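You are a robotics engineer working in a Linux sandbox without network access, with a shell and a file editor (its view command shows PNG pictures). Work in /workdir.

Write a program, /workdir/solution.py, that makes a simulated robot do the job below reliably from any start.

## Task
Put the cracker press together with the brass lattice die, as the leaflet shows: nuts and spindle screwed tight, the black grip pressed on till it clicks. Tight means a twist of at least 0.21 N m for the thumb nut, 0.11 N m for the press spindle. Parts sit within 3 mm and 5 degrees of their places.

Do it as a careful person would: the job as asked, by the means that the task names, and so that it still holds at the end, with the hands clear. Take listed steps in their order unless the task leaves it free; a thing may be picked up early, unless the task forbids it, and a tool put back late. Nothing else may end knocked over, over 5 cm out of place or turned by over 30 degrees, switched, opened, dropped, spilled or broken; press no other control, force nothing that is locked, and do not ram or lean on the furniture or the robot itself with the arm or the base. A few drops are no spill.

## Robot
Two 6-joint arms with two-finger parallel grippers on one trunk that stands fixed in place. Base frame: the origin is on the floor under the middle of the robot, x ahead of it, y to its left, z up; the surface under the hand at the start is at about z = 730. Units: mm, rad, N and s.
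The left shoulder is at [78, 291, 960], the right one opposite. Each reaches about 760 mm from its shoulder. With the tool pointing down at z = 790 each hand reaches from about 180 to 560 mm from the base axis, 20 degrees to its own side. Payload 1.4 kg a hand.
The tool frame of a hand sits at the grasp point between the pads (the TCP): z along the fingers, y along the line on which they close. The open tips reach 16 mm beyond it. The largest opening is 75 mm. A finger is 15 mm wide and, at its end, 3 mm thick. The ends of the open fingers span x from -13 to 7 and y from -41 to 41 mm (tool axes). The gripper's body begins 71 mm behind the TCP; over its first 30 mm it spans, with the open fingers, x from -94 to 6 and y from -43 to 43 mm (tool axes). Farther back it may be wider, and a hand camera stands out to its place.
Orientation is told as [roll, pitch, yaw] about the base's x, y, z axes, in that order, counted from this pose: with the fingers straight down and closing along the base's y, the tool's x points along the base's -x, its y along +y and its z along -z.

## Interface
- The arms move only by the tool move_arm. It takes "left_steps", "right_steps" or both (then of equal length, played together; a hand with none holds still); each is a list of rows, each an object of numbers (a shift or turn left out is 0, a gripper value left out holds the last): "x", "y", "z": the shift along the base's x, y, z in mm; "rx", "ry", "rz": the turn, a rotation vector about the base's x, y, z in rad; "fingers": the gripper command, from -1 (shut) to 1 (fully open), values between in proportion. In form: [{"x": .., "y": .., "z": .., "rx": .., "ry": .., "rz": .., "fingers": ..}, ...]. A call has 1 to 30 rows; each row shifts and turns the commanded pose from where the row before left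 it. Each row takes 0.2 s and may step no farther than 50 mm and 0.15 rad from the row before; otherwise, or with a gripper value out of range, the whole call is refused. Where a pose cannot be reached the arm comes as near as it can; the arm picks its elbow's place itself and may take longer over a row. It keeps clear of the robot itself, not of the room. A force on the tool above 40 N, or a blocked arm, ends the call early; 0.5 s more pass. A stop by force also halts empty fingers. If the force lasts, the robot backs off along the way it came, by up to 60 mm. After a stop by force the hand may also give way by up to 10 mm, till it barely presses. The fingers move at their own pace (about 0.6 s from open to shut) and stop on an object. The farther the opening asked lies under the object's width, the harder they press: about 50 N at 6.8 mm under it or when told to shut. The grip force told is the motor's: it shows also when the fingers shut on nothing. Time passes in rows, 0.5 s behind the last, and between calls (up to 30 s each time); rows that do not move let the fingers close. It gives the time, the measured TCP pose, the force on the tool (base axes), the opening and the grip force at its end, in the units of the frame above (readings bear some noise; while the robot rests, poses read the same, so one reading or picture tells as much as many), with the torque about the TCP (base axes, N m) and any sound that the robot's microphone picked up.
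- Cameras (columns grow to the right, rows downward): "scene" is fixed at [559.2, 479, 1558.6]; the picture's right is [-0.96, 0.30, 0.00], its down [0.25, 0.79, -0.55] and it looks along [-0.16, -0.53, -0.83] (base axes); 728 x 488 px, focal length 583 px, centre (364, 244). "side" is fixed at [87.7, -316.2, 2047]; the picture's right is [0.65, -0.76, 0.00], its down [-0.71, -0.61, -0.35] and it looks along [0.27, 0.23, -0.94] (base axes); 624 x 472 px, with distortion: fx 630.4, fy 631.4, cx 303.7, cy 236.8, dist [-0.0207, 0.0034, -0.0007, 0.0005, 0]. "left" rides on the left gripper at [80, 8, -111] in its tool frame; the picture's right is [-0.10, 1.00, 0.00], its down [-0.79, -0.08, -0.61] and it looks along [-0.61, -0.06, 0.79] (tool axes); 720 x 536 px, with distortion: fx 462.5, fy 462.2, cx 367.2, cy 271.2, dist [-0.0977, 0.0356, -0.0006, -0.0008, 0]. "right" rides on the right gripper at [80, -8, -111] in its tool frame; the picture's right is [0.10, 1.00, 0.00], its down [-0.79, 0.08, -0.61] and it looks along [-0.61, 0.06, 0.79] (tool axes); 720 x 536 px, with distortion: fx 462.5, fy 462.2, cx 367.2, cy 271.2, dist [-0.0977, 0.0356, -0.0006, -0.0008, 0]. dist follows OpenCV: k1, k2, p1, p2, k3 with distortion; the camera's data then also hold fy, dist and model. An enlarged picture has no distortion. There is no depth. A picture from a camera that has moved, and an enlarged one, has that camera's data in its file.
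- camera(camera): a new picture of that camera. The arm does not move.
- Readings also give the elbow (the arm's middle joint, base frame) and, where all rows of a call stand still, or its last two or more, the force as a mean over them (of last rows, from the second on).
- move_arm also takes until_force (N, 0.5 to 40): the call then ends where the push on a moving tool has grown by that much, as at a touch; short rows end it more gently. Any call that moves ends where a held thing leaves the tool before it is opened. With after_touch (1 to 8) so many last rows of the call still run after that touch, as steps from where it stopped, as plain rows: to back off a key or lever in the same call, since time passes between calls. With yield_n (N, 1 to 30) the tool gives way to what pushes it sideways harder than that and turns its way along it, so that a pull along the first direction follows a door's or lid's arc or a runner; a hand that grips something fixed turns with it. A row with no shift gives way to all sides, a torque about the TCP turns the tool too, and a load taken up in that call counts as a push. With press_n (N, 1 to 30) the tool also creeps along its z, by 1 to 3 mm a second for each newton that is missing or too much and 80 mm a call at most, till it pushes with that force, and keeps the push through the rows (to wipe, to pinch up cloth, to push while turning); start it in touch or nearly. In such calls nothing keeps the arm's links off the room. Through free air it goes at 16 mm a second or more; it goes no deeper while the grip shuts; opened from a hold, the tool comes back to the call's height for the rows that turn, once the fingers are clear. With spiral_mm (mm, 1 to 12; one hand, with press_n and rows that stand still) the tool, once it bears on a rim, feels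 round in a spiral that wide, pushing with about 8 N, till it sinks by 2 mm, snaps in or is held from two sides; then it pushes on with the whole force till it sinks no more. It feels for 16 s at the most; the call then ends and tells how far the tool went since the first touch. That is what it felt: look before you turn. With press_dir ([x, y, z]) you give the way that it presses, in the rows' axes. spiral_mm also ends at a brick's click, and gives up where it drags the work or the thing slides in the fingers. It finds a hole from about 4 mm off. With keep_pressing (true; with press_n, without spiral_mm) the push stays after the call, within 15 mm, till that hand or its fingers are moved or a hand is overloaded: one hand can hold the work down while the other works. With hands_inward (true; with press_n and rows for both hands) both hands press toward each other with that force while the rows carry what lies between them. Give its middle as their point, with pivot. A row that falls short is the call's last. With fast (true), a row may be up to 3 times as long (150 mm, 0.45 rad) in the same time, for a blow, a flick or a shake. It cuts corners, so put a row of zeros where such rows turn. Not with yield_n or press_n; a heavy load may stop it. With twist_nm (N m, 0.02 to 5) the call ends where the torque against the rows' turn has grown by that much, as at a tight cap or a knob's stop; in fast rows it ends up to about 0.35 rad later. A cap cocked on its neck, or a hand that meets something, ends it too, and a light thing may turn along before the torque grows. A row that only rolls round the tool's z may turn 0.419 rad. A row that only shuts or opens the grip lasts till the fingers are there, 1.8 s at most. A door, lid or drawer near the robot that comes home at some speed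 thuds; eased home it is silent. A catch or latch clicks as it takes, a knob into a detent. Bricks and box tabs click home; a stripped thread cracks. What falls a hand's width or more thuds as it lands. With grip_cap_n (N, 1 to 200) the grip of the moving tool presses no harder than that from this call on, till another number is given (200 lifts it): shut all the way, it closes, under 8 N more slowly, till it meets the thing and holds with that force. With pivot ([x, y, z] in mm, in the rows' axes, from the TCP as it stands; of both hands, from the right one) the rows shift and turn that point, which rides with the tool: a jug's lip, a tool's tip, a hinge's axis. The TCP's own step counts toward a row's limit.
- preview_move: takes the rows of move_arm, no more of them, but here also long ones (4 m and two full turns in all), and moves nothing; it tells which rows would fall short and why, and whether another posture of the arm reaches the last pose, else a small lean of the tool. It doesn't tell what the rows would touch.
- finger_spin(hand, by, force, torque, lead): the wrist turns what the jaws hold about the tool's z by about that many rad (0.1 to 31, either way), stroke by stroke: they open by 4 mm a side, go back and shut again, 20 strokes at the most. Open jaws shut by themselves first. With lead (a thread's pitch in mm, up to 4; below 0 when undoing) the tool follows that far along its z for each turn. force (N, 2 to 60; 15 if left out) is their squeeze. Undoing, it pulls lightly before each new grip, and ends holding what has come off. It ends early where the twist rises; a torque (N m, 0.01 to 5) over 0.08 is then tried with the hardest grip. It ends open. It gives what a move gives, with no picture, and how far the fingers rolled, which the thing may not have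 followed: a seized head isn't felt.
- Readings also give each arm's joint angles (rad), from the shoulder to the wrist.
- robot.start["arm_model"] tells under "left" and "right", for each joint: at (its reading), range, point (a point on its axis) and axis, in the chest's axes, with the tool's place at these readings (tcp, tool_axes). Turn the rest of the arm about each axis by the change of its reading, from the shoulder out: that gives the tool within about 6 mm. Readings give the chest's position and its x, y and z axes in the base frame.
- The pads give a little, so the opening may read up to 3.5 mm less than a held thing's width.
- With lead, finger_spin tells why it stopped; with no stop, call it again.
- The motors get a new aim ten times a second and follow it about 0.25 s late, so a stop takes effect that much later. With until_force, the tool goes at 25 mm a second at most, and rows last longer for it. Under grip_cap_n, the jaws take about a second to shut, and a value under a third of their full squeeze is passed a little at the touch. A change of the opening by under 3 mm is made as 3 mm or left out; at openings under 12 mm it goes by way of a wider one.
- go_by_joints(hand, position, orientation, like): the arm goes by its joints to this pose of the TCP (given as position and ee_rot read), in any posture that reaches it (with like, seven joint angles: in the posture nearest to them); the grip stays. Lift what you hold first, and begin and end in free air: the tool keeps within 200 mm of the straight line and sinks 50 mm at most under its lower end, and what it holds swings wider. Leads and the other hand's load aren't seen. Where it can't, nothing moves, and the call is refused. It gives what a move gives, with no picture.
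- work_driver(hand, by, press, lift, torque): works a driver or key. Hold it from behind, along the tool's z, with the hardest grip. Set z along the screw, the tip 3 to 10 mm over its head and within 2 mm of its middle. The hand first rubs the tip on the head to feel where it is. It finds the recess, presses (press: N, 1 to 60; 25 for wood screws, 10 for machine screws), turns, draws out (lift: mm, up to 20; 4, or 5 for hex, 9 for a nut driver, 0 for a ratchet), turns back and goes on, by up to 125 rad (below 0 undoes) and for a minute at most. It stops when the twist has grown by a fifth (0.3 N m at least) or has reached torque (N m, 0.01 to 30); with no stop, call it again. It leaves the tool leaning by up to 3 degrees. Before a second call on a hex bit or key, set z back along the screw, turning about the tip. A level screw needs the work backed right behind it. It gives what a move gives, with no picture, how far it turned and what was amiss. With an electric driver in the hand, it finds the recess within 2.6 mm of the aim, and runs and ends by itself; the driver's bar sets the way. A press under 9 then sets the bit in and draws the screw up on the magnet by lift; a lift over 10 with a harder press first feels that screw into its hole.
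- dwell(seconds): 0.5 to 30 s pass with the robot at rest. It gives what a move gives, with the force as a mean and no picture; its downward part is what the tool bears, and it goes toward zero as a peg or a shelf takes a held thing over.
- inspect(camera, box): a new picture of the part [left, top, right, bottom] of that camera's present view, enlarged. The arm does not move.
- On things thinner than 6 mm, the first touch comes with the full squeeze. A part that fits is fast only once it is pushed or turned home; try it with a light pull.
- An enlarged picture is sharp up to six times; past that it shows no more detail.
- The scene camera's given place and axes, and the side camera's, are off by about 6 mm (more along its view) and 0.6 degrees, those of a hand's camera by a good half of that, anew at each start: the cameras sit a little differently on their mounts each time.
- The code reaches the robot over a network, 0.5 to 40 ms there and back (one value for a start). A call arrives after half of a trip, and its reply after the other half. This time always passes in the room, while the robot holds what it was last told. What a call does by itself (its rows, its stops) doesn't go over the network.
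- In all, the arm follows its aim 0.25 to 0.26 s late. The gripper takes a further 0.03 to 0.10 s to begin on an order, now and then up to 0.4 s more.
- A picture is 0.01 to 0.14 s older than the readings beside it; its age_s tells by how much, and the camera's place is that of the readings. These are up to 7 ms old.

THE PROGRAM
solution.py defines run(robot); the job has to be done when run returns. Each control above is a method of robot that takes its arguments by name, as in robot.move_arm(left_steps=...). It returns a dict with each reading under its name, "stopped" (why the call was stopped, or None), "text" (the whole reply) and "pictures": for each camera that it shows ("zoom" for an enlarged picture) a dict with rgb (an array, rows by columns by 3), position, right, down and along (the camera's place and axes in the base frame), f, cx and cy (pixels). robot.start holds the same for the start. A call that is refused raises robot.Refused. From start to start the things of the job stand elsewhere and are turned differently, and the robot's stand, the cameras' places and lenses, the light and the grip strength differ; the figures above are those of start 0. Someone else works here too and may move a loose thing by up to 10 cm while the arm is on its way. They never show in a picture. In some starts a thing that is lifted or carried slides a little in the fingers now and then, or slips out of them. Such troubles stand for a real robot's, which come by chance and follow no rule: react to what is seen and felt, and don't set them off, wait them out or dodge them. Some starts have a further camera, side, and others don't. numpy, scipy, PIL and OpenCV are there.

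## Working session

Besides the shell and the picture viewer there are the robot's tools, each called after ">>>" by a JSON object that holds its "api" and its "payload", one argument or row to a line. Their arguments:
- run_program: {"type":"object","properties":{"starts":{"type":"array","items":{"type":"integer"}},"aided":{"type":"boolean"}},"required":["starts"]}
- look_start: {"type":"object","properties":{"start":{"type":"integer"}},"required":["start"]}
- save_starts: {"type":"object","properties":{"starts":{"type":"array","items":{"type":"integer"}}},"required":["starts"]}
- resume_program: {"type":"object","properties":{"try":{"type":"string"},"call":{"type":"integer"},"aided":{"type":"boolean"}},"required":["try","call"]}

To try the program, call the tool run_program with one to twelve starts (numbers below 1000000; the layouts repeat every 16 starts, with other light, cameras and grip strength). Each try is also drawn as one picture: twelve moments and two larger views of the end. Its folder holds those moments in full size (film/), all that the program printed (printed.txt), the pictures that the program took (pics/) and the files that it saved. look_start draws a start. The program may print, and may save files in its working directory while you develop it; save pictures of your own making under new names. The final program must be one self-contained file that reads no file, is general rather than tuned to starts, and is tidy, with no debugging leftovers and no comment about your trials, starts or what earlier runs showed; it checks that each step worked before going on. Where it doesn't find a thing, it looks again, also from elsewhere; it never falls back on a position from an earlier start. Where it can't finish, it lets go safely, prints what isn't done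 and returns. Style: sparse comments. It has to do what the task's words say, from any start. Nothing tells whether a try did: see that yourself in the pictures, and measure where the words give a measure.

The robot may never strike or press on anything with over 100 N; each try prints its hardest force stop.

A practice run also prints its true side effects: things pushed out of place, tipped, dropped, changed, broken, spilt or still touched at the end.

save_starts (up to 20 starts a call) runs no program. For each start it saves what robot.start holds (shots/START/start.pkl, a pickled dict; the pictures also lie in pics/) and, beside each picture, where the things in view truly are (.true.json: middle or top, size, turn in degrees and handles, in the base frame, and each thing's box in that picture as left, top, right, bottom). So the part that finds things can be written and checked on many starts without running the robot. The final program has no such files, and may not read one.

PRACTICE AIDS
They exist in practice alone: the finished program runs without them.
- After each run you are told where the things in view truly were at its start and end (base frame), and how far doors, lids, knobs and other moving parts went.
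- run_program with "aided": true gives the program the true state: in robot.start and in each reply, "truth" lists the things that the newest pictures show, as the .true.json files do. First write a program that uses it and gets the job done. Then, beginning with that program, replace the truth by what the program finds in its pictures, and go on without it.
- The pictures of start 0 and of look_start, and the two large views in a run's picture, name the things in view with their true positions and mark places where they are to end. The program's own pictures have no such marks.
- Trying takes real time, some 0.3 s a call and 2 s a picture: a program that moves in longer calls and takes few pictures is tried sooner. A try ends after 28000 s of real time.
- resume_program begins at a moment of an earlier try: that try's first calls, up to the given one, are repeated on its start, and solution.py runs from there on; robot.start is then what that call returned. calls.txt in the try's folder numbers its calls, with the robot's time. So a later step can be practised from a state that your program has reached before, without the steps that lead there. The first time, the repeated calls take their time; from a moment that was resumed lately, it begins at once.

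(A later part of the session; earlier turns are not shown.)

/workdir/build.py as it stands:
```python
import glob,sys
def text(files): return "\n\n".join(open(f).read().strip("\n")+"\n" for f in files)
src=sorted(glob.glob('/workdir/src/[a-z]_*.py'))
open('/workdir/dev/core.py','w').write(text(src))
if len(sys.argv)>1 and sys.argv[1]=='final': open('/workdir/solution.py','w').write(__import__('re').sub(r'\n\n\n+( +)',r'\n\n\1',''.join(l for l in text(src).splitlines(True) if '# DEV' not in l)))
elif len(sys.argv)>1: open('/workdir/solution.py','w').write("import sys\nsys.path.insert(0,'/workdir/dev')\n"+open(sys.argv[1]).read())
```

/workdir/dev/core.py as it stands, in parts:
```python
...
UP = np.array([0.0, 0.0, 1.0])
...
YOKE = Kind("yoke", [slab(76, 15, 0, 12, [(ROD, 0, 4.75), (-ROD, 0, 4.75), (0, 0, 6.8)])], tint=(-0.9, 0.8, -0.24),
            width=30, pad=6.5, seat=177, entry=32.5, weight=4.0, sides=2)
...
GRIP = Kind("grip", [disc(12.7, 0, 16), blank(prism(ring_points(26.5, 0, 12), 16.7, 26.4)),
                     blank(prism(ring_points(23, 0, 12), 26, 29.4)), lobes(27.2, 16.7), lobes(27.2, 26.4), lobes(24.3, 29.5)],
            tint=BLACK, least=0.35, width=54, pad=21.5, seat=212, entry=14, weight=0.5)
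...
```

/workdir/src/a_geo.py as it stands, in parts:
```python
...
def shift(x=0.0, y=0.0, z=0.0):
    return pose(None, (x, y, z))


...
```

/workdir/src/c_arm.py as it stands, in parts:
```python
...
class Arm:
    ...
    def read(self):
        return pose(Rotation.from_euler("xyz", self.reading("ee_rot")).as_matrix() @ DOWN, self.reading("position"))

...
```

```bash
cd /workdir; cat src/d_cell.py src/e_find.py
```

```text
# ---------------------------------------------------------------- the work place

TABLE, BOARD = 730.0, 742.0
HAND = Kind("hand", hand_shape(75) + [slab(90, 35, -260, -95, x=-10)])
LIMB = Kind("limb", [disc(40, -40, 40)])
PARK = np.array([-0.45, -0.1, 1.75, 1.2, pi / 2, 0.0])


class Cell:
    """The robot, what stands around it, and ways between."""

    def __init__(self, robot):
        self.robot, self.now = robot, dict(robot.start)
        self.arms = [Arm(self, side) for side in ("left", "right")]
        self.stand, self.fixed, self.loose, self.heard = None, [], [], []

    @property
    def things(self):
        return self.fixed + self.loose

    def call(self, name, **arguments):
        reply = getattr(self.robot, name)(**arguments)
        self.now.update(reply)
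        self.heard += [str(reply["heard"])] if reply.get("heard") else []
        return reply

    def other(self, arm):
        return self.arms[arm is self.arms[0]]

    def around(self, T, *skip):
        """What may hide a thing at T."""
        return [(t.kind.shape, t.T) for t in self.things
                if t not in skip and t.kind is not LEAFLET and norm(t.T[:2, 3] - T[:2, 3]) < 220]

    def room(self, arm, tool, gap, load=None, skip=(), enough=25.0):
        """The least distance between the arm, with its load, and anything else."""
        P = hand_cloud(round(gap))
        if load:
            P = np.vstack([P, apply(load.T, load.kind.cloud)])
        grace = np.maximum(0, 12 + 0.25 * np.minimum(P[:, 2], 0))
        P, links = tool[:3, :3] @ P.T + tool[:3, 3:], arm.chain.links(arm.chain.ik(tool)).T
        least = min(enough, (P[2] + grace).min() - BOARD)
        other = self.other(arm)
        limbs = [Thing(LIMB, shift(*p)) for p in other.chain.links(other.q)[::2]]
        for t in [*self.things, Thing(HAND, other.tool), *limbs, *([Thing(other.load.kind, other.carrying(other.x))] if other.load else [])]:
            if t not in skip:
                least = min(least, t.clearance(P, max(least, 0)))
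                if t.kind.height > 100 or t.kind in (HAND, LIMB):
                    least = min(least, t.clearance(links, max(least, 0) + 42) - 42)
        return least

    def travel(self, arm, goal):
        """Go to the joint angles by the shortest clear way that is found."""
        def room(q):
            return self.room(arm, arm.tool_at(q), arm.gap, arm.load, enough=40)

        def raised(q):
            T, out = arm.tool_at(q), [q]
            outward = np.r_[T[:2, 3] - arm.chain.base[:2], 0]
            outward /= norm(outward)
            behind = np.cross(UP, T[:3, 1])
            behind *= np.sign(behind @ outward) / (norm(behind) + 1e-9)
            for up, back in ((40, 0), (90, 0), (150, 0), (220, 0), (290, 0), (25, 80), (70, 60), (70, 130), (220, 120)):
                for lift in (0, 0.25, 0.5, 0.8):
                    via = arm.joints_for(nudge(T, np.r_[up * UP - back * behind, lift * np.cross(outward, UP)]))
                    if slack(via) > 0:
                        out.append(via)
                        break
            return out

        ends = [(arm.tool_at(q)[:3, 3], 0.6 * room(q)) for q in (arm.goal, goal)]
        if ends[1][1] <= 0:
            raise NoWay(f"no room for the {arm.side} hand")

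        def length(a, b):
            return norm((a - b) * (450, 450, 350, 240, 170, 90))

        def tightest(a, b):
            """The least room on a leg, or 0 where that is too little."""
            t, least, total = 0.0, 40.0, length(a, b) + 1e-6
            while t < 1:
                q = a + t * (b - a)
                here, away = room(q), [norm(arm.tool_at(q)[:3, 3] - p) for p, _ in ends]
                excused = ends[0][1] < 0.5 and away[0] < 8
                if here < min(18, *(max(r, 0.5) + 0.08 * max(d - 40, 0) for d, (_, r) in zip(away, ends))) and not excused:
                    return 0
                t, least = t + max(0.6 * here, 3) / total, min(least, max(here, 1))
            return least

        first, last = raised(arm.goal), raised(goal)
        nodes = first + last + [PARK * (0, 1, 1, 1, 1, 1), PARK]
        n, end = len(first), len(first) + len(last)
        ways = [[0, i, *via, j, n] for i in range(n) for j in range(n, end) for via in ([], [end], [end + 1])]
        ways = [list(dict.fromkeys(w)) for w in ways]
        ways.sort(key=lambda w: sum(length(nodes[i], nodes[j]) + 25 for i, j in zip(w, w[1:])))
        known = {}
        for way in ways:
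            legs = list(zip(way, way[1:]))
            if all(known.get(leg, 1) for leg in legs):
                for i, j in legs:
                    known[i, j] = known.get((i, j)) or tightest(nodes[i], nodes[j])
                    if not known[i, j]:
                        break
                else:
                    return arm.glide([(nodes[j], np.clip(2.2 * known[i, j], 14, 45)) for i, j in legs])
        raise NoWay(f"no clear way for the {arm.side} arm")

    def face(self, arm, target, heading, tilt, distance):
        """Turn the hand's camera on the target, from as near the wanted side as there is room for."""
        ways = itertools.product(rad([0, 15, -15, 30, -30, 50, -50]), rad([0, 10, -10, 20, -20, 35]), (0, 30, -30, 70))
        for dh, dt, dd in sorted(ways, key=lambda w: w[0] ** 2 + w[1] ** 2 + (w[2] / 150) ** 2):
            tool = facing(target, heading + dh, tilt + dt, distance + dd)
            q = arm.joints_for(tool)
            lowest = apply(tool, hand_cloud(75))[:, 2].min()
            if slack(q) > 0.02 and lowest > BOARD + 92 and self.room(arm, tool, arm.gap, arm.load) > 20:
                return self.travel(arm, q)
        raise NoWay(f"the {arm.side} hand finds no place to look from")

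    def park(self, arm):
        if norm(arm.q - PARK) > 0.2:
            self.travel(arm, PARK)

    # ------------------------------------------------------------ choosing grasps

    def strain(self, arm, tool, rise):
        """How awkward it is to work between this pose and one higher by rise; inf when out of reach."""
        qs = [arm.joints_for(shift(z=z) @ tool) for z in (-3, rise)]
        if min(map(slack, qs)) < 0.02:
            return np.inf
        return 20 * tool[2, 1] ** 2 + sum(0.1 / (slack(q) + 0.05) + 0.25 * q[5] ** 2 + 0.5 * (q[4] - pi / 2) ** 2 for q in qs)

    def options(self, arm, tools, rise):
        rated = ((self.strain(arm, T, rise), T) for T in tools)
        return sorted((r for r in rated if r[0] < np.inf), key=lambda r: r[0])

    def easiest(self, arm, options, rise, gap, skip, bound=np.inf):
        """The best of some rated tool poses once the room around them is counted too."""
        best = bound, None
        for cost, tool in options:
            if cost >= best[0]:
                break
            worst = cost
            for z in np.linspace(0, rise, 4):
                room = self.room(arm, shift(z=z) @ tool, gap, skip=skip, enough=12)
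                worst = max(worst, cost + 12 / (room + 1) - 12 / 13 if room > 0 else np.inf)
                if worst >= best[0]:
                    break
            else:
                best = worst, tool
        return best

    def plan(self, thing, seat, rise, arms=None):
        """The easiest way to take a thing and set it at the seat in one grasp: cost, arm, and both tool poses."""
        kind, ways = thing.kind, []
        for arm, tilt in itertools.product(arms or self.arms, rad(np.arange(-50, 111, 5))):
            take = self.options(arm, [T for T in grasps(kind, tilt, thing.T) if abs(T[2, 1]) < 0.14], kind.hover)
            put = take and self.options(arm, grasps(kind, tilt, shift(z=kind.drop) @ seat), rise)
            if put:
                ways.append((2 * (tilt - kind.tilt) ** 2, arm, take, put))
        best = np.inf, None, None, None
        for base, arm, take, put in sorted(ways, key=lambda w: w[0] + w[2][0][0] + w[3][0][0]):
            a, first = self.easiest(arm, take, kind.hover, kind.width + 10, [thing], best[0] - base - put[0][0])
            if first is not None:
                b, last = self.easiest(arm, put, rise, kind.width + 3, [thing], best[0] - base - a)
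                if last is not None:
                    best = base + a + b, arm, first, last
        return best


def grasps(kind, tilt, T):
    """Tool poses that hold a part at T with the tool tilted so far from its axis."""
    hold = shift(z=kind.pad) @ pose(aim(0, tilt)) @ shift(z=-kind.depth)
    return [T @ spin(a) @ hold for a in np.arange(0, 2 * pi - 1e-6, 2 * pi / (kind.sides or 48))]


def facing(target, heading, tilt, distance):
    """The tool pose whose camera has the target clear of the fingers."""
    R = aim(heading, tilt)
    return pose(R, target - R @ (np.array([80, 0, -110]) + distance * np.array([-0.37, 0, 0.93])))
# ---------------------------------------------------------------- finding things

NEAR = [(-130, 90), (-100, 260), (60, 250), (100, 90)]
FAR = [(-130, 0), (-100, 380), (80, 380), (110, 0)]


def seek_stand(view, doubt):
    """Where the stand seems to be, going by its red body and then by its edges: pose and score."""
    red = cv2.GaussianBlur(view.red().astype(np.float32), (0, 0), 2)
    red[[0, -1]] = red[:, [0, -1]] = 0
    body = np.vstack([s.skin(30) for s in STAND[:4]]) * (0.92, 0.95, 1)
    places = np.array([(x, y, BOARD) for x in range(300, 720, 12) for y in range(-330, 340, 12)])
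    guesses = []
    for yaw in np.arange(-pi / 2, pi / 2, pi / 12):
        share = sample(red, view.pixel(places[:, None] + apply(spin(yaw), body))).mean(1)
        guesses.append((share.max(), shift(*places[share.argmax()]) @ spin(yaw)))
    guesses.sort(key=lambda g: -g[0])
    found = [locate(view, STAND, T, doubt + spread(8, 8, 0, 0, 0, 0.08))[:2] for _, T in guesses[:3]]
    return max(found, key=lambda f: f[1])


def stood(view, T):
    """The upright pose on the board that a pose seen with some error stands for."""
    x, y, _ = view.on_level(view.pixel(apply(T, 60 * UP)), BOARD + 60)[0]
    return shift(x, y, BOARD) @ spin(wrap(atan2(T[1, 0], T[0, 0]), pi))


def square(half, step=2.5):
    g = np.arange(-half, half, step)
    return np.stack(np.meshgrid(g, g, [0], indexing="ij"), -1).reshape(-1, 3)


def rest(kind, tilt, yaw=0.0, level=0.0):
    """A part's pose with its middle over the origin and its lowest point at the level."""
    T = spin(yaw) @ tip(tilt) @ shift(*-kind.middle)
    return shift(z=level - apply(T, kind.cloud)[:, 2].min()) @ T


@lru_cache(maxsize=None)
def rests(kind, odd=False):
    """How a part usually lies, or else how it may when it has fallen over or off the board."""
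    def ways(tilt, level):
        if kind is YOKE:
            return [rest(kind, 0, a, level) for a in np.arange(18) * pi / 18 if tilt == 0]
        n = 1 if tilt in (0, pi) else 16 if kind.lies else 10
        return [rest(kind, tilt, a, level) for a in np.arange(n) * 2 * pi / n]

    if not odd:
        return ways(kind.lies, 0)
    places = [(t, z) for t in (0, pi / 2, pi) for z in (0, TABLE - BOARD) if (t, z) != (kind.lies, 0)]
    return [T for t, z in places + [(0.6, TABLE - BOARD)] * (kind is NUT) for T in ways(t, z)]


def likeness(kind, tints):
    miss = np.minimum(tints, (9, 0.9, 0.7)) - np.array(kind.tint)
    return np.exp(-0.5 * ((miss / (0.45, 0.22, 0.24)) ** 2).sum(-1))


class Survey:
    """Finds parts by how their edges and colours agree over several views."""

    def __init__(self, views, centre, known):
        self.views, self.centre, self.known = views, centre, list(known)
        for v in views:
            v.flow = np.dstack([2 * cv2.GaussianBlur(v.grain, (0, 0), 2), np.ones((v.h, v.w), np.float32)])
            v.flow[v.covered() > 0] = v.flow[[0, -1]] = v.flow[:, [0, -1]] = 0
            v.busy = cv2.GaussianBlur(norm(v.grain, axis=2), (0, 0), 2)
            for thing in known:
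                self.mask(v, thing)
            r, g, b = cv2.split(np.log(cv2.GaussianBlur(v.rgb, (0, 0), 1).astype(np.float32) + 6))
            v.tints = np.dstack([g, r - g, g - b])
            board = v.paint([slab(160, 290, -1, 0, x=-20)], shift(*centre)) * v.flow[..., 2] > 0
            v.tints -= np.median(v.tints[board if board.sum() > 3000 else v.flow[..., 2] > 0][::7], axis=0)

    @staticmethod
    def mask(view, thing):
        keep = 1 - cv2.dilate(view.paint(thing.kind.shape, thing.T), np.ones((7, 7)))
        view.flow *= keep[..., None]

    def share(self, view, thing):
        """How much of a thing the view has in sight."""
        X = apply(thing.T, thing.kind.core)
        return sample(view.flow, view.pixel(X))[:, 2].mean() * (norm(X[0] - view.eye) < 560)

    def best_views(self, thing, n):
        def merit(v):
            return self.share(v, thing) ** 2 * v.f[0] / norm(v.eye - thing.middle)
        return sorted((v for v in self.views if self.share(v, thing) > 0.5), key=merit)[:-n - 1:-1]

    def votes(self, views, kind, T, offsets):
        """How well a part's edges agree with the views, for each shift from a pose."""
        total, mid = np.zeros((len(offsets), 2)), apply(T, kind.middle)
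        for v in views:
            X, uv, normal = bare_edges(v, kind.shape + kind.marks, T, 7)
            X, uv, normal = (a[np.linspace(0, len(X) - 1, 64).astype(int)] for a in (X, uv, normal))
            J = pixel_jacobian(v, np.vstack([X, mid]), mid)
            U = (offsets @ (J[:-1] - J[-1])[..., :3].reshape(-1, 3).T).reshape(len(offsets), -1, 2)
            U += uv - v.pixel(mid) + v.pixel(mid + offsets)[:, None]
            weights = np.zeros((len(X), 3, 2), np.float32)
            weights[:, :2, 0], weights[:, 2, 1] = doubled(normal), 1
            found = cv2.remap(v.flow, U.astype(np.float32), None, cv2.INTER_NEAREST)
            total += found.reshape(len(offsets), -1) @ weights.reshape(-1, 2) / len(X)
        return total[:, 0] / (total[:, 1] + 0.1 * len(views) + 0.05)

    def chart(self, kind, odd, tile):
        """Where in a square a part may lie: by its edges if it can lie only one way, else by its colour."""
        T, offsets = shift(*tile) @ rests(kind)[0], square(60)
        X = apply(T, kind.middle) + offsets - 4 * odd * UP
        views = [v for v in self.views if norm(X.mean(0) - v.eye) < 540 and sample(v.flow, v.pixel(X[::37]))[:, 2].mean() > 0.08]
        if not odd and len(rests(kind)) == 1:
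            return self.votes(views, kind, T, offsets).reshape(48, 48)
        total, weight = np.zeros(len(X)), 0.5
        for v in views:
            uv = v.pixel(X)
            free = sample(v.flow, uv)[:, 2]
            total, weight = total + free * sample(v.busy, uv) * likeness(kind, sample(v.tints, uv)), weight + free
        return (total / weight).reshape(48, 48)

    def places(self, kind, odd):
        xs, ys = (-140, -20, 100), range(-300 - 120 * odd, 301, 120)
        chart = np.block([[self.chart(kind, odd, self.centre + (x, y, 0)) for y in ys] for x in xs])
        if odd or len(rests(kind)) > 1:
            chart = cv2.GaussianBlur(chart, (0, 0), kind.size / 11)
        peaks = np.argwhere((chart == cv2.dilate(chart, np.ones((13, 13)))) & (chart > 0.4 * chart.max()))
        peaks = sorted(peaks, key=lambda p: -chart[tuple(p)])[:6]
        return [self.centre + (xs[0] - 60 + 2.5 * i, ys[0] - 60 + 2.5 * j, 0) for i, j in peaks]

    def pin(self, kind, poses, reach):
        """The likeliest of some poses, each within reach of where it is given, as a thing with its merit."""
        views, offsets, found = self.best_views(Thing(kind, poses[0]), 5), square(reach), []
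        if not views:
            return Thing(kind, poses[0])
        for T in poses:
            votes = self.votes(views, kind, T, offsets)
            found.append((votes.max(), shift(*offsets[votes.argmax()]) @ T))
        found.sort(key=lambda f: -f[0])
        thing = max((self.polish(views, kind, T) for vote, T in found[:3] if vote >= found[0][0] - 0.2), key=lambda t: t.merit)
        if kind is SPINDLE and threaded_end(views, thing.T) > 0:
            thing = self.polish(views, kind, thing.T @ shift(z=63) @ tip(pi))
        tints = [np.median(sample(v.tints, v.pixel(apply(thing.T, kind.core))), axis=0) for v in views]
        thing.merit *= likeness(kind, np.median(tints, axis=0)) ** 0.5
        return thing

    def polish(self, views, kind, T):
        """Climb to the best agreement by small turns about the part's middle."""
        askew, mid = 0.1 < abs(T[2, 2]) < 0.99, shift(*kind.middle)
        axes = [UP] * (abs(T[2, 2]) < 0.99 or kind in (YOKE, GRIP)) + [2 * np.cross(UP, T[:3, 2])] * askew
        offsets, vote = np.vstack([square(2.1, 1) + z * UP for z in ((-1.5, 0, 1.5) if askew else (0,))]), 0
        for step in (0.3, 0.15, 0.08, 0.04, 0.02):
            for w in [0 * UP] + [s * step * axis for axis in axes for s in (1, -1)]:
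                trial = nudge(T @ mid, np.r_[0, 0, 0, w]) @ inv(mid)
                votes = self.votes(views, kind, trial, offsets)
                if votes.max() > vote:
                    vote, T = votes.max(), shift(*offsets[votes.argmax()]) @ trial
        others = [(t.kind.shape, t.T) for t in self.known if norm(t.middle - T[:3, 3]) < 220]
        outline_found = np.median([fit([v], kind.shape, T, spread(1.5, 1.5, 1, 0.02, 0.02, 0.03), (3, 2, 1.5, 1), others)[1]
                                   for v in views[:3]])
        return Thing(kind, T, np.sqrt(vote * outline_found))

    def search(self, kind):
        best = Thing(kind, np.eye(4))
        for odd in (False, True):
            poses = rests(kind) + rests(kind, True) * odd
            for place in self.places(kind, odd):
                thing = self.pin(kind, [shift(*place) @ T for T in poses], 6 if len(poses) == 1 else 0.45 * kind.size)
                if thing.merit > best.merit and not any(thing.overlaps(t) for t in self.known):
                    best = thing
            if best.merit > 1.6 * kind.least:
                break
        if best.merit > kind.least:
            self.known.append(best)
            for v in self.views:
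                self.mask(v, best)
            return best


def threaded_end(views, T):
    """Below 0 if the spindle's lower end is the one that shows stripes across it."""
    stripes = []
    for z0 in (6.5, 44.5):
        steps = []
        for v in views:
            x, y, _ = apply(inv(T), v.eye)
            X = apply(T, [[(5.8 * cos(a), 5.8 * sin(a), z) for z in z0 + np.arange(0, 11.5, 0.5)]
                          for a in atan2(y, x) + np.linspace(-0.7, 0.7, 5)])
            shown = ~hidden(SPINDLE.shape[1:2], T, X.reshape(-1, 3), v.eye, -1.5).reshape(X.shape[:2])
            shown &= sample(v.flow, v.pixel(X))[..., 2] > 0.5
            tone = sample(v.tone, v.pixel(X)).mean(2)
            steps += list(abs(2 * tone[:, 3:-3] - tone[:, :-6] - tone[:, 6:])[shown[:, :-6] & shown[:, 6:]])
        stripes.append(np.median(steps) if len(steps) > 20 else 4.0)
    return np.log((stripes[1] + 0.5) / (stripes[0] + 0.5))


class Finder(Cell):
    """Keeps track of the stand and the loose parts."""

    def find_stand(self):
        def pictures():
            fixed = [c for c in ("scene", "side") if c in self.robot.start["pictures"]]
            yield from (View(self.robot.start["pictures"][c]) for c in fixed)
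            for arm in self.arms:
                self.park(arm)
            yield from (View(self.call("camera", camera=c)["pictures"][c]) for c in fixed)
            for arm in self.arms:
                self.travel(arm, PARK * (-1, 1, 1, 1, 1, 1))
                yield arm.look()
                self.park(arm)

        for view in pictures():
            T, score = seek_stand(view, spread(4, 4, 8, 0.01, 0.01, 0.01))
            if score > 0.6:
                self.stand = stood(view, T)
                self.centre = self.stand[:3, 3].copy()
                self.fixed = [Thing(FRAME, self.stand), Thing(LEAFLET, shift(*self.centre))]
                return
        raise Trouble("the stand is nowhere to be seen")

    def anchor(self, arm, view, *others):
        """Correct the arm's errors by how the view shows the stand."""
        yoked = any(t.kind is YOKE for t in self.fixed)
        hiding = self.around(self.stand, *[t for t in self.fixed if t.kind in (FRAME, YOKE)])
        return arm.anchor(view, YOKED if yoked else STAND, self.stand, hiding + list(others))

    def peer(self, arm, target, swing, tilt, distance):
        """Look at a point, from a side that is swung so far from the arm's own."""
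        x, y, _ = target - arm.chain.base
        self.face(arm, target, atan2(y, x) + rad(swing), rad(tilt), distance)
        view = arm.look()
        view.anchored = self.anchor(arm, view)
        return view

    def tour(self, arm, stops):
        views = []
        self.park(self.other(arm))
        for stop in stops:
            try:
                views.append(self.peer(arm, *stop))
            except NoWay:
                pass
        return views

    def calibrate(self, arm):
        views = []
        for _ in range(3):
            views += self.tour(arm, [(self.centre + 90 * UP, *way) for way in
                                     ((0, 20, 330), (35, 35, 300), (-35, 35, 300), (0, 50, 270), (0, 10, 270))])
            P("calibrate", arm.side, np.round([v.anchored for v in views], 2), np.degrees(arm.x[OFFSET]), arm.x[BASE])  # DEV
            if sum(v.anchored > 0.6 for v in views[-5:]) >= 3:
                return [v for v in views[-5:] if v.anchored > 0.6]
            arm.forget()
        raise Trouble(f"the {arm.side} hand cannot make out the stand")

    def survey(self, views=()):
        """Find all parts that are still loose, looking from more places while one is missing."""
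        views = list(views)
        for swing, spots in ((0, NEAR), (35, NEAR + FAR), (-35, NEAR + FAR)):
            for arm in self.arms:
                views += self.tour(arm, [(self.centre + (x, -arm.chain.s * y, 10), swing, 5, 310) for x, y in spots])
            survey = Survey(views, self.centre, self.fixed)
            self.loose = [t for t in map(survey.search, self.wanted) if t]
            P("survey", [(t.kind.name[-6:], round(float(t.merit), 2), *self.where(t)) for t in self.loose])  # DEV
            self.stash("survey", (self.stand, self.fixed, self.loose, [v.lean() for v in views]))  # DEV
            if len(self.loose) == len(self.wanted):
                return

    def examine(self, arm, thing):
        """Look at a loose part from close by and mend its pose; whether it and its neighbours are still there."""
        kind, tricky = thing.kind, thing.kind in (NUT, SPINDLE) or thing.T[2, 2] < 0.99
        ways = ((35, 15), (-35, 15), (0, -5)) if tricky else ((0, 5),)
        views = self.tour(arm, [(thing.middle, swing, tilt, 250 + thing.kind.height / 2) for swing, tilt in ways])
        poses = [thing.T] + [shift(*thing.middle[:2], BOARD) @ T for T in rests(kind) + rests(kind, True)] * tricky
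        seen = Survey(views, self.centre, [t for t in self.things if t is not thing]).pin(kind, poses, 8)
        gone = [t for t in self.loose if t is not thing and any(self.missed(v, t) for v in views)]
        P("examine", kind.name, round(seen.merit, 2), self.where(seen), "gone", [t.kind.name for t in gone])  # DEV
        self.stash("examine", (self.stand, self.fixed, [seen] + self.loose, [v.lean() for v in views]))  # DEV
        if seen.merit > kind.least:
            thing.T = seen.T
        return seen.merit > kind.least, not gone

    def missed(self, view, thing):
        """Whether a thing should show plainly in a view and does not."""
        shape, others = thing.kind.shape, self.around(thing.T, thing)
        if norm(view.eye - thing.middle) > 420:
            return False
        if len(visible_edges(view, shape, thing.T, others)[0]) < 0.85 * len(bare_edges(view, shape, thing.T, 4)[0]):
            return False
        return locate(view, shape, thing.T, spread(2.5, 2.5, 1, 0.03, 0.03, 0.08), others, 2)[1] < 0.2

    def stash(self, name, data):  # DEV
        import dbg  # DEV
        dbg.keep(f"s{self.robot.n:03d}_{name}", data)  # DEV

    def where(self, thing):  # DEV
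        return [int(x) for x in np.round(thing.middle - self.centre)] + [int(np.degrees(lean(thing.T)))]  # DEV
```

```bash
cd /workdir; cat src/f_job.py; cat dev/dbg.py; cat tmp/t28.py; cat tmp/t23.py | head -60; cat tmp/s.py; cat dev/truth.py
```

```text
# ---------------------------------------------------------------- handling


class Handler(Cell):
    """Takes parts and sets them in place."""

    def take(self, arm, thing, tool):
        kind, grasp = thing.kind, inv(thing.T) @ tool
        self.park(self.other(arm))
        self.travel(arm, arm.joints_for(shift(z=kind.hover) @ tool))
        arm.fingers(min(75, kind.width + 12), grip_cap_n=kind.squeeze)
        for near in (False, True):
            view = arm.look()
            cov = arm.doubt(arm.seeming(view, thing.T)) + spread(3, 3, 0.1, 0.001, 0.001, 0.05)
            T, score, _ = locate(view, kind.shape, thing.T, cov, self.around(thing.T, thing))
            P("  seen", round(score, 2), dd(T, thing.T))  # DEV
            self.snap("seen", view, [(kind.shape, T)])  # DEV
            tool, thing.T = T @ grasp, T
            if not near:
                arm.reach(tool)
            arm.settle(tool, 1.0, tries=4)
            P("  at", dd(arm.tool, tool))  # DEV
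        arm.fingers(0)
        pad = shift(z=kind.pad)
        off = diff(inv(arm.tool) @ thing.T @ pad, inv(grasp) @ pad)
        held = nudge(inv(grasp) @ pad, off * (1, 0, 1, 0, 1, 0)) @ inv(pad)
        P("  gap", arm.gap, arm.reading("gripper_force"))  # DEV
        self.things.remove(thing)
        arm.load = Thing(kind, held)
        arm.reach(shift(z=kind.hover + 5) @ arm.tool)
        P("  lag", (arm.goal - arm.q) * 1e3, "unit", arm.chain.jacobian(arm.q)[2] / STIFFNESS * 1e3, arm.reading("wrist_force"))  # DEV
        self.check_load(arm)

    def check_load(self, arm):
        """See how the part sits in the fingers, and where the stand is."""
        view, load = arm.look(), arm.load
        T, score, _ = locate(view, load.kind.shape, view.tool @ load.T, spread(1.2, 1.2, 1.2, 0.015, 0.015, 0.015))
        was = load.T  # DEV
        if score > 0.35:
            load.T = inv(view.tool) @ T
        seen = 0  # DEV
        if norm(T[:2, 3] - self.stand[:2, 3]) < 90:
            others = self.around(self.stand, self.things[0]) + [(load.kind.shape, T)]
            if load.kind is YOKE:
                view = self.other(arm).look()
                P("  watch",  # DEV
                self.other(arm).anchor(view, STAND, self.stand, others)
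                )  # DEV
                seen = \
                arm.learn(arm.carrying, view, YOKE.shape, self.around(self.stand))
            else:
                seen = \
                arm.anchor(view, STAND, self.stand, others)
        P("  load", round(score, 2), round(seen, 2), dd(load.T, was), arm.gap)  # DEV
        self.snap("load", view, [(load.kind.shape, arm.tool @ load.T)] + self.around(self.stand))  # DEV

    def snap(self, name, view, items):  # DEV
        import dbg  # DEV
        dbg.keep(f"v{self.robot.n:03d}_{name}", (view.lean(), items))  # DEV

    def insert(self, arm, seat):
        kind = arm.load.kind

        def at(z, x=0.0, y=0.0, yaw=0.0):
            return shift(x, y, z) @ seat @ spin(yaw) @ inv(arm.load.T)

        def height():
            self.check_load(arm)
            P("    err", dd(arm.tool @ arm.load.T, seat), arm.reading("wrist_force"))  # DEV
            return (arm.tool @ arm.load.T)[2, 3] - seat[2, 3]

        def circle(z, radius, turns=4):
            t = np.arange(1, 7.5 * turns + 1) / (7.5 * turns)
            r, a = radius * np.minimum(t / 0.88, (1 - t) / 0.12), 2 * pi * turns * t
            yaw = 0.003 * r * np.sin(1.6 * a) * (kind is YOKE)
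            arm.follow([arm.joints_for(at(z, *p)) for p in zip(r * np.cos(a), r * np.sin(a), yaw)])

        self.travel(arm, arm.joints_for(at(kind.entry + 20)))
        if kind is YOKE:
            self.face(self.other(arm), apply(self.stand, 175 * UP), 0, rad(70), 240)
        self.check_load(arm)
        inside = kind.entry - 3
        for attempt in range(4):
            arm.reach(at(kind.entry + 5), pace=6)
            arm.settle(at(kind.entry + 5), 1.0, tries=4)
            arm.reach(at(max(kind.entry - 6, 0)), -1.0 * UP, rows=5)
            if height() < inside:
                break
            circle(max(kind.entry - 6, 0), 7 + attempt)
            if height() < inside:
                break
            arm.reach(at(kind.entry + 14))
            self.check_load(arm)
        else:
            raise Trouble(f"the {kind.name} would not go in")
        arm.reach(at(kind.drop), -(1.5 * UP) * (not kind.drop), pace=6, rows=3)
        for attempt in range(4):
            if height() < kind.drop + 3:
                return
            circle(kind.drop, 7 + attempt)
        raise Trouble(f"the {kind.name} would not go home")

    def release(self, arm, opening=4.0):
        load, arm.load = arm.load, None
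        thing = Thing(load.kind, arm.tool @ load.T)
        arm.trim = np.zeros(6)
        arm.follow([arm.q] * 2, np.zeros(6))
        arm.fingers(load.kind.width + opening)
        arm.reach(shift(z=load.kind.hover + load.kind.drop) @ arm.tool, pace=8)
        self.things.append(thing)
        return thing

    def sweep(self, thing, seat):
        """The longest clear stroke about a screw's axis: the arm and its tool poses, clockwise from above."""
        kind, best = thing.kind, (0, None, None)
        yoke = [t for t in self.things if t.kind is YOKE]
        for arm, tilt in itertools.product(self.arms, rad([57, 65, 50, 42])):
            run = []
            for heading in np.arange(2.2, -2.2, -0.07):
                tool = shift(*seat[:3, 3] + kind.turn_at * UP) @ pose(aim(heading, tilt)) @ shift(z=-8)
                fine = (min(slack(arm.joints_for(shift(z=z) @ tool)) for z in (0, 10)) > 0.08
                        and self.room(arm, tool, kind.width + 14, skip=[thing] + yoke, enough=10) >= 10
                        and self.room(arm, shift(z=8) @ tool, kind.width + 14, skip=[thing], enough=10) >= 10)
                run = run + [tool] if fine else []
                merit = min(len(run), 33) - 12 * abs(tilt - rad(57))
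                if merit > best[0]:
                    best = merit, arm, run
        return best[1:]

    def gauge(self, arm, thing, seat):
        """How far a screw stands above its seat."""
        view = arm.look()
        s = \
        arm.anchor(view, YOKED, self.stand, [(t.kind.shape, t.T) for t in self.things if t.kind not in (FRAME, YOKE, LEAFLET)])
        T = shift(z=thing.T[2, 3] - seat[2, 3]) @ seat
        T, score, _ = locate(view, thing.kind.shape, T, spread(0.5, 0.5, 1.0, 0.003, 0.003, 0.003), [(YOKED, self.stand)])
        thing.T = T
        self.snap("gauge", view, [(YOKED, self.stand), (thing.kind.shape, T)])  # DEV
        P("  gauge", round(s, 2), round(score, 2), dd(T, seat)[:3], self.now["time_s"])  # DEV
        return T[2, 3] - seat[2, 3]

    def stroke(self, arm, tools, height, width, squeeze, **options):
        qs = [arm.joints_for(shift(z=height) @ T) for T in tools]
        arm.fingers(0, grip_cap_n=squeeze)
        arm.follow(qs[:2] + qs[3:-1:2] + qs[-1:], -0.5 * UP, **options)
        P("    stroke", arm.gap, arm.reading("gripper_force"), arm.reading("torque"), dd(arm.tool, shift(z=height) @ tools[-1]), self.now.get("sound"))  # DEV
        arm.fingers(width + 14)
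        arm.follow(qs[:-3:-1] + qs[-4:0:-2] + qs[:1], np.zeros(6))

    def come_to(self, thing, seat):
        arm, tools = self.sweep(thing, seat)
        P("sweep", arm.side, len(tools), np.degrees(acos(-tools[0][2, 2])))  # DEV
        self.park(self.other(arm))
        arm.fingers(thing.kind.width + 14)
        self.travel(arm, arm.joints_for(shift(z=thing.T[2, 3] - seat[2, 3] + 25) @ tools[0]))
        arm.reach(shift(z=self.gauge(arm, thing, seat)) @ tools[0])
        return arm, tools
from tl import *
import core
LOG=None
def P(*a):
    global LOG
    if LOG is None: LOG=open('log.txt','w')
    print(*a,file=LOG,flush=True)
class Spy:
    def __init__(s,robot,n=0): s.r=robot; s.n=n; s.start=robot.start; s.truth={}; s.note(robot.start); s.rec=[]
    def note(s,r):
        for t in r.get('truth') or []:
            k=t['name']
            if k=='thumb nut': continue
            s.truth[k]=t
        if r.get('truth'):
            n=[t for t in r['truth'] if t['name']=='thumb nut']
            s.nuts=list({tuple(t['centre']):t for t in n}.values())
    def __getattr__(s,name):
        def f(**kw):
            s.n+=1
            r=getattr(s.r,name)(**kw); s.note(r)
            if r.get('stopped'): P('   STOP',s.n,name,r['stopped'])
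            return r
        return f
def tp(spy,name):
    t=spy.truth[name]; return t['centre'],t['yaw'],t['tilt']
def checkpoint(cell,name,extra=None):
    r=cell.robot; cell.robot=None; now=cell.now; cell.now={k:v for k,v in now.items() if k!='pictures'}
    pickle.dump((r.n,cell,extra),open(f'ck_{name}.pkl','wb')); cell.robot=r; cell.now=now; P('CHECKPOINT',name,r.n,'t',cell.now['time_s'])
def restore(robot,path):
    n,cell,extra=pickle.load(open(path,'rb')); cell.robot=Spy(robot,n); cell.now.update(robot.start)
    for a in cell.arms:
        if not hasattr(a,'goal'): a.goal,a.trim,a.push=a.chain.ik(a.cmd),np.zeros(6),np.zeros(6)
    return cell,extra
def keep(name,obj): pickle.dump(obj,open(name+'.pkl','wb'))
def shot(name,v,items=(),scale=1,gamma=.8): cv2.imwrite(name+'.png',draw(v,list(items),scale,None,gamma)[...,::-1])
KN=dict(zip('lattice die,star die,sealing ring,press barrel,piston,barrel collar,press yoke,thumb nut,press spindle,hand grip'.split(','),(DIE,STAR,RING,BARREL,PISTON,COLLAR,YOKE,NUT,SPINDLE,GRIP)))
def truepose(t):
    k=KN[t['name']]
    T=shift(*t['centre'])@spin(rad(t['yaw']))
    if t['tilt']>45: T=T@spin(pi/2)@tip(pi/2)
    return T@shift(*-k.middle)
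def setup(robot):
    spy=Spy(robot); c=Cell(spy); t=spy.truth['star die']['centre']
    c.stand=shift(t[0]+135,t[1]-240,742); c.things=[Thing(FRAME,c.stand),Thing(LEAFLET,c.stand),Thing(SOCKET,c.stand@shift(82,-151))]
    c.things+=[Thing(KN[t['name']],truepose(t)) for t in list(spy.truth.values())+spy.nuts if t['name'] in KN]
    for a in c.arms:
        P('fingers',a.find_fingers(robot.start['pictures'][a.side]))
    for a in c.arms: c.travel(a,PARK)
    for a in c.arms:
        target=apply(c.stand,(0,0,90)); d=target-a.chain.base; h0=atan2(d[1],d[0])
        for dh,tilt,dist in((0,20,330),(35,35,300),(-35,35,300),(0,50,260),(0,10,260)):
            q=a.joints_for(facing(target,h0+rad(dh),rad(tilt),dist))
            if slack(q)<0 or c.room(a,a.tool_at(q),75)<20: P('skip',dh,tilt); continue
            c.travel(a,q); v=a.look(); T0=v.T; s=a.anchor(v,STAND,c.stand,c.around(c.stand,c.things[0])); P(a.side,round(s,2),dd(T0,v.T))
        c.travel(a,PARK)
    return c
def box_of(view,X,margin=12):
    uv=view.pixel(X); lo,hi=uv.min(0)-margin,uv.max(0)+margin; size=np.array([view.w,view.h])
    k=np.clip(((hi-lo)/size).max(),1/6,1); a=np.clip((lo+hi-k*size)/2,0,size*(1-k))
    return [int(x) for x in(*a,*(a+k*size))]
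def pick(c,thing,seat,rise,tag=''):
    k=thing.kind; cost,a,A,B=c.plan(thing,seat,rise); P('plan',k.name,a.side,round(cost,1),np.degrees(atan2(-A[2,0],-A[2,2])))
    o=c.other(a)
    if norm(o.q-PARK)>.2: c.travel(o,PARK)
    G=inv(thing.T)@A; a.fingers(min(75,k.width+12),grip_cap_n=k.squeeze); c.travel(a,a.joints_for(shift(z=k.hover)@A))
    for i in range(2):
        v=a.look(); cov=a.doubt(v,thing.T)+spread(3,3,.1,.001,.001,.05)
        T,s,_=locate(v,k.shape,thing.T,cov,c.around(thing.T,thing)); P('  seen',round(s,2),dd(T,thing.T)); thing.T=T
        goal=shift(*(T[:3,3]-(A@inv(G))[:3,3]))@A
        if k.sides: goal=T@G
        if i==0: a.reach(goal)
        a.settle(goal,1.,tries=4); P('  at',dd(a.tool,goal))
    a.fingers(0); P('  gap',a.gap,a.reading('gripper_force')); held=inv(a.tool)@thing.T; held[1,3]-=(held@shift(z=k.pad))[1,3]
    c.things.remove(thing); a.load=Thing(k,held); a.reach(shift(z=k.hover+10)@a.tool);P('  lag',(a.goal-a.q)*1e3,'unit',a.chain.jacobian(a.q)[2]/STIFFNESS*1e3); a.P[PLAY,PLAY]+=np.diag(PLAY_SIZE**2)
    v=a.look(); z=a.look(box_of(v,apply(a.tool@held,k.cloud))); keep('hand'+tag,(v,z,held))
    T,s,cov=locate(z,k.shape,a.tool@held,spread(1.5,1.5,1.5,.02,.02,.02)); shot('hand'+tag,z,[(k.shape,T)],2)
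    P('  in hand',round(s,2),dd(inv(a.tool)@T,held),np.sqrt(np.diag(cov)),a.gap); a.load.T=inv(a.tool)@T
    return a,B@inv(G)

def seer(c,a,seat):
    k=a.load.kind
    def see(tag,save=False):
        v=a.look(); T,s,_=locate(v,k.shape,a.tool@a.load.T,spread(.7,.7,.7,.01,.01,.01)); v.covers.append((k.shape,T))
        held=inv(a.tool)@T; s2=a.anchor(v,STAND,c.stand,c.around(c.stand,c.things[0]))
        if save: shot(tag,v,[(k.shape,a.tool@held),(STAND,c.stand)],2)
        P(tag,round(s,2),round(s2,2),'held',dd(held,a.load.T)[[0,1,2,4]],'err',dd(a.tool@held,seat),'F',a.reading('wrist_force'),'lag',np.round((a.goal-a.q)*1e3))
        return v
    return see
def getv(f):
    v,items=pickle.load(open(f,'rb')); v.tone=cv2.GaussianBlur(16*np.sqrt(v.rgb.astype(np.float32)+8),(0,0),.7); return v,items
def sheet(files,cols=3,w=520,crop=None,fn='/workdir/tmp/a.png',gamma=.8):
    ims=[]
    for f in files:
        v,items=getv(f); im=draw(v,[i for i in items if any(s.lines or s.circle for s in i[0])],2,None,gamma)
        ims.append(im if crop is None else im[crop[1]*2:crop[3]*2,crop[0]*2:crop[2]*2])
    mont(ims,cols,w,fn,[os.path.basename(f)[:-4] for f in files])
def nut_truth(c,p):
    t=min(c.robot.nuts,key=lambda t:norm(np.array(t['centre'])-p)); return t['centre'],t['yaw'],t['tilt']
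def wrench(a):
    q=a.q; tau=STIFFNESS*(a.chain.ik(a.cmd)-q); return np.linalg.solve(a.chain.jacobian(q).T,tau)*(1,1,1,1e-3,1e-3,1e-3)
def retone(v):
    v.tone=cv2.GaussianBlur(16*np.sqrt(v.rgb.astype(np.float32)+8),(0,0),.7); return v
from t26 import *
for s in map(int,sys.argv[1:]):
    st,views,tr=load(s); t0=time.time()
    S=Survey(views,st[:3,3],[Thing(FRAME,st),Thing(LEAFLET,st)])
    got=[S.search(k) for k in (BARREL,RING,PISTON,COLLAR,DIE,STAR,GRIP,YOKE,SOCKET,NUT,NUT,SPINDLE)]
    print(s,*[f"{t.merit:.2f}:{name(t.T,t.kind,tr)}"+(f"/{np.degrees(lean(t.T)):.0f}" if lean(t.T)>.1 else '') if t else None for t in got],round(time.time()-t0,1))
    t0=time.time()
    print('   ghosts',*[(k.name,round(t.merit,2),t.middle-st[:3,3]) for k in (BARREL,RING,PISTON,COLLAR,DIE,GRIP,YOKE,NUT,SPINDLE) if (t:=S.search(k))],round(time.time()-t0,1))
import sys; sys.path.insert(0,'/workdir/dev')
from dbg import *
from truth import truth
def load(s,run='027'):
    st,out=pickle.load(open(f'/workdir/runs/{run}_start{s}/views.pkl','rb'))
    views=[retone(o[1]) for o in out if o[0][-3:] in('cal','sur')]
    for v in views: v.covers=[(hand_shape(75),T) for _,T in v.covers]
    (x0,y0),L,_=truth(s); C=st@inv(shift(x0,y0,742))
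    tr=[(KN[t['name']],apply(C,t['centre']),t) for t in L if t['name'] in KN]+[(SOCKET,apply(st,(82,-151,11)),{'tilt':0,'yaw':0})]
    return st,views,tr
def tint(v,st,kind,T,tr):
    free=1-v.covered()
    for sh in (STAND,LEAFLET.shape): free&=1-v.paint(sh,st)
    board=v.paint([slab(160,290,-1,0,x=-20)],st)&free
    m=cv2.erode(v.paint(kind.shape,T),np.ones((5,5))); n=m.sum(); m&=free
    if m.sum()<.8*n or n<200 or board.sum()<3000 or not v.inside(v.pixel(T[:3,3]),30): return None
    im=np.log(cv2.GaussianBlur(v.rgb,(0,0),1).astype(np.float32)+6)
    f=np.dstack([im[...,1],im[...,0]-im[...,1],im[...,1]-im[...,2]])
    w=np.median(f[board>0],0); return w,np.percentile(f[m>0]-w,[25,50,75],axis=0)
if __name__=='__main__':
  R={}
  for s in (16,17,20,23,28,30):
    st,views,tr=load(s); W=[]
    for k,p,t in tr:
        T=shift(*p)@spin(rad(t['yaw']))@(tip(pi/2) if t['tilt']>45 else np.eye(4))@shift(*-k.middle)
        if k in(SPINDLE,): T=shift(*p)@shift(z=-29); k2=Kind('x',[disc(10,20,38)])
        r=[x for x in(tint(v,st,k2 if k is SPINDLE else k,T,tr) for v in views) if x]
        R.setdefault(k.name,[]).extend(x[1][1] for x in r); W+=[x[0] for x in r]
    print(s,np.median(W,0),np.std(W,0))
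  for k,r in R.items(): print(k.ljust(14),len(r),*np.percentile(r,[2,15,50,85,98],axis=0).T)
import sys
sys.path.insert(0,'/workdir/dev')
from dbg import *
d=sys.argv[1]; fs=sorted(glob.glob(f'/workdir/runs/{d}*/v*.pkl'))
a,b=int(sys.argv[2]),int(sys.argv[3])
fs=[f for f in fs if a<=int(os.path.basename(f)[1:].split('_')[0])<=b]
cols=int(sys.argv[4]) if len(sys.argv)>4 else 3
sheet(fs,cols,1500//cols)
import json,glob
def truth(s):
    T={}; nuts={}
    for f in glob.glob(f'/workdir/shots/{s%16}/pics/*.true.json'):
        for t in json.load(open(f))['things']:
            if t['name']=='thumb nut': nuts[tuple(t['centre'])]=t
            else: T[t['name']]=t
    st=T['star die']['centre']
    return (st[0]+135,st[1]-240),[t for t in list(T.values())+list(nuts.values()) if t['name'] not in('press stand','plywood work board','leaflet')],T
```

```bash
cd /workdir; python3 - <<'E'
p='src/e_find.py'; s=open(p).read()
s=s.replace("""        askew, mid = 0.1 < abs(T[2, 2]) < 0.99, shift(*kind.middle)
        axes = [UP] * (abs(T[2, 2]) < 0.99 or kind in (YOKE, GRIP)) + [2 * np.cross(UP, T[:3, 2])] * askew
""","""        upright, mid = abs(float(T[2, 2])), shift(*kind.middle)
        askew = 0.1 < upright < 0.99
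        axes = [UP] * (upright < 0.99 or kind in (YOKE, GRIP)) + [np.cross(UP, T[:3, 2])] * askew
""")
open(p,'w').write(s)
E
python3 build.py; cd tmp; export OMP_NUM_THREADS=1 OPENBLAS_NUM_THREADS=1; (python3 t28.py 17 23 16 > o1.txt 2>&1 &  python3 t28.py 30 20 28 > o2.txt 2>&1; wait); cat o1.txt o2.txt; cat t26.py; cat ../dev/tl.py
```

```text
17 0.79:barr0 1.03:ring1 0.85:pist0 0.92:coll1 0.67:latt0 0.71:star1 0.76:grip1 0.93:yoke0 0.75:sock2 0.76:nut1 0.79:nut3/27 0.53:spin2/90 11.5
   ghosts 17.2
23 0.74:barr1 1.04:ring1 0.83:pist0 0.75:coll1 0.67:latt1 0.66:star1 0.87:grip1 0.81:yoke1 0.78:sock3 0.80:nut0 0.54:nut8/34 0.51:spin1/90 10.9
   ghosts ('spindle', np.float64(0.31), array([-220. , -240.5,   14. ])) 16.3
16 0.72:barr0 0.95:ring0 0.81:pist0 0.76:coll1 0.74:latt0 0.73:star0 0.86:grip1 0.90:yoke1 0.78:sock2 0.80:nut1 0.68:nut1 0.51:spin1/90 9.1
   ghosts ('piston', np.float64(0.47), array([130. , 329.5,  10. ])) 15.6
30 0.82:barr0 0.93:ring1 0.82:pist0 0.82:coll1 0.71:latt1 0.68:star1 0.84:grip1 0.90:yoke1 0.78:sock3 0.74:nut1 0.53:nut4/90 0.53:spin1/90 11.8
   ghosts 18.9
20 0.82:barr0 0.93:ring0 0.79:pist0 0.75:coll1 0.75:latt2 0.71:star1 0.81:grip1 0.96:yoke1 0.77:sock3 0.81:nut0 0.80:nut0 0.46:spin1/90 14.2
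   ghosts ('collar', np.float64(0.46), array([110.8, 340.8,  29. ])) ('grip', np.float64(0.43), array([110.35, 344.35,  26.5 ])) ('spindle', np.float64(0.46), array([-13.6, 329.9,   2. ])) 16.6
28 0.85:barr0 1.05:ring1 0.84:pist1 0.80:coll2 0.70:latt1 0.66:star1 0.84:grip0 0.97:yoke1 0.71:sock2 0.70:nut2 0.62:nut2 0.45:spin1/90 13.1
   ghosts ('collar', np.float64(0.42), array([  -7.8, -139.8,   -4.5])) ('spindle', np.float64(0.4), array([ -29.1, -306.6,   14. ])) 16.6
import os; os.environ['OPENBLAS_NUM_THREADS']='1'
import sys; sys.path[:0]=['/workdir/dev','/workdir/tmp']
from t23 import *
cv2.setNumThreads(1)
def name(T,k,tr):
    mid=apply(T,k.middle); kk,p,t=min(tr,key=lambda t:norm(t[1][:2]-mid[:2])); d=norm(p-mid)
    return f"{kk.name.split()[0 if 'die' in kk.name else -1][:4] if d<40 else '-'}{d:.0f}"
if __name__=='__main__':
  for s in map(int,sys.argv[1:]):
    st,views,tr=load(s); t0=time.time()
    S=Survey(views,st[:3,3],[Thing(FRAME,st),Thing(LEAFLET,st)])
    print(s,round(time.time()-t0,1))
    for k,odd in [(k,False) for k in(DIE,STAR,RING,YOKE,NUT,SPINDLE,GRIP)]+[(NUT,True)]*(s in(17,23,28,30)):
        t0=time.time()
        C=[S.pin(k,p,rests(k)+(rests(k,True) if odd else []),6 if len(rests(k))==1 and not odd else 14 if k is not YOKE else 25) for p in S.places(k,odd)]
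        C=[c for c in C if c[1]]
        print('  ',k.name.ljust(13),*[f"{m:.2f}:{name(t.T,k,tr)}/{np.degrees(lean(t.T)):.0f}".ljust(15) for m,t in C],max(C,key=lambda c:c[0])[1].tints,round(time.time()-t0,1))
from core import *
from mont import mont
import pickle,glob,os,time
np.set_printoptions(precision=2,suppress=True,linewidth=170)
exec(open('/workdir/dev/tools.py').read().split("linewidth=170)")[1].replace("edge_jacobian(v,X,u,nrm","edge_jacobian(v,X,nrm"))
def dd(A,B):
    d=diff(A,B); return np.r_[d[:3],np.degrees(d[3:])]
def lastrun(): return sorted(glob.glob('/workdir/runs/*'))[-1]
```

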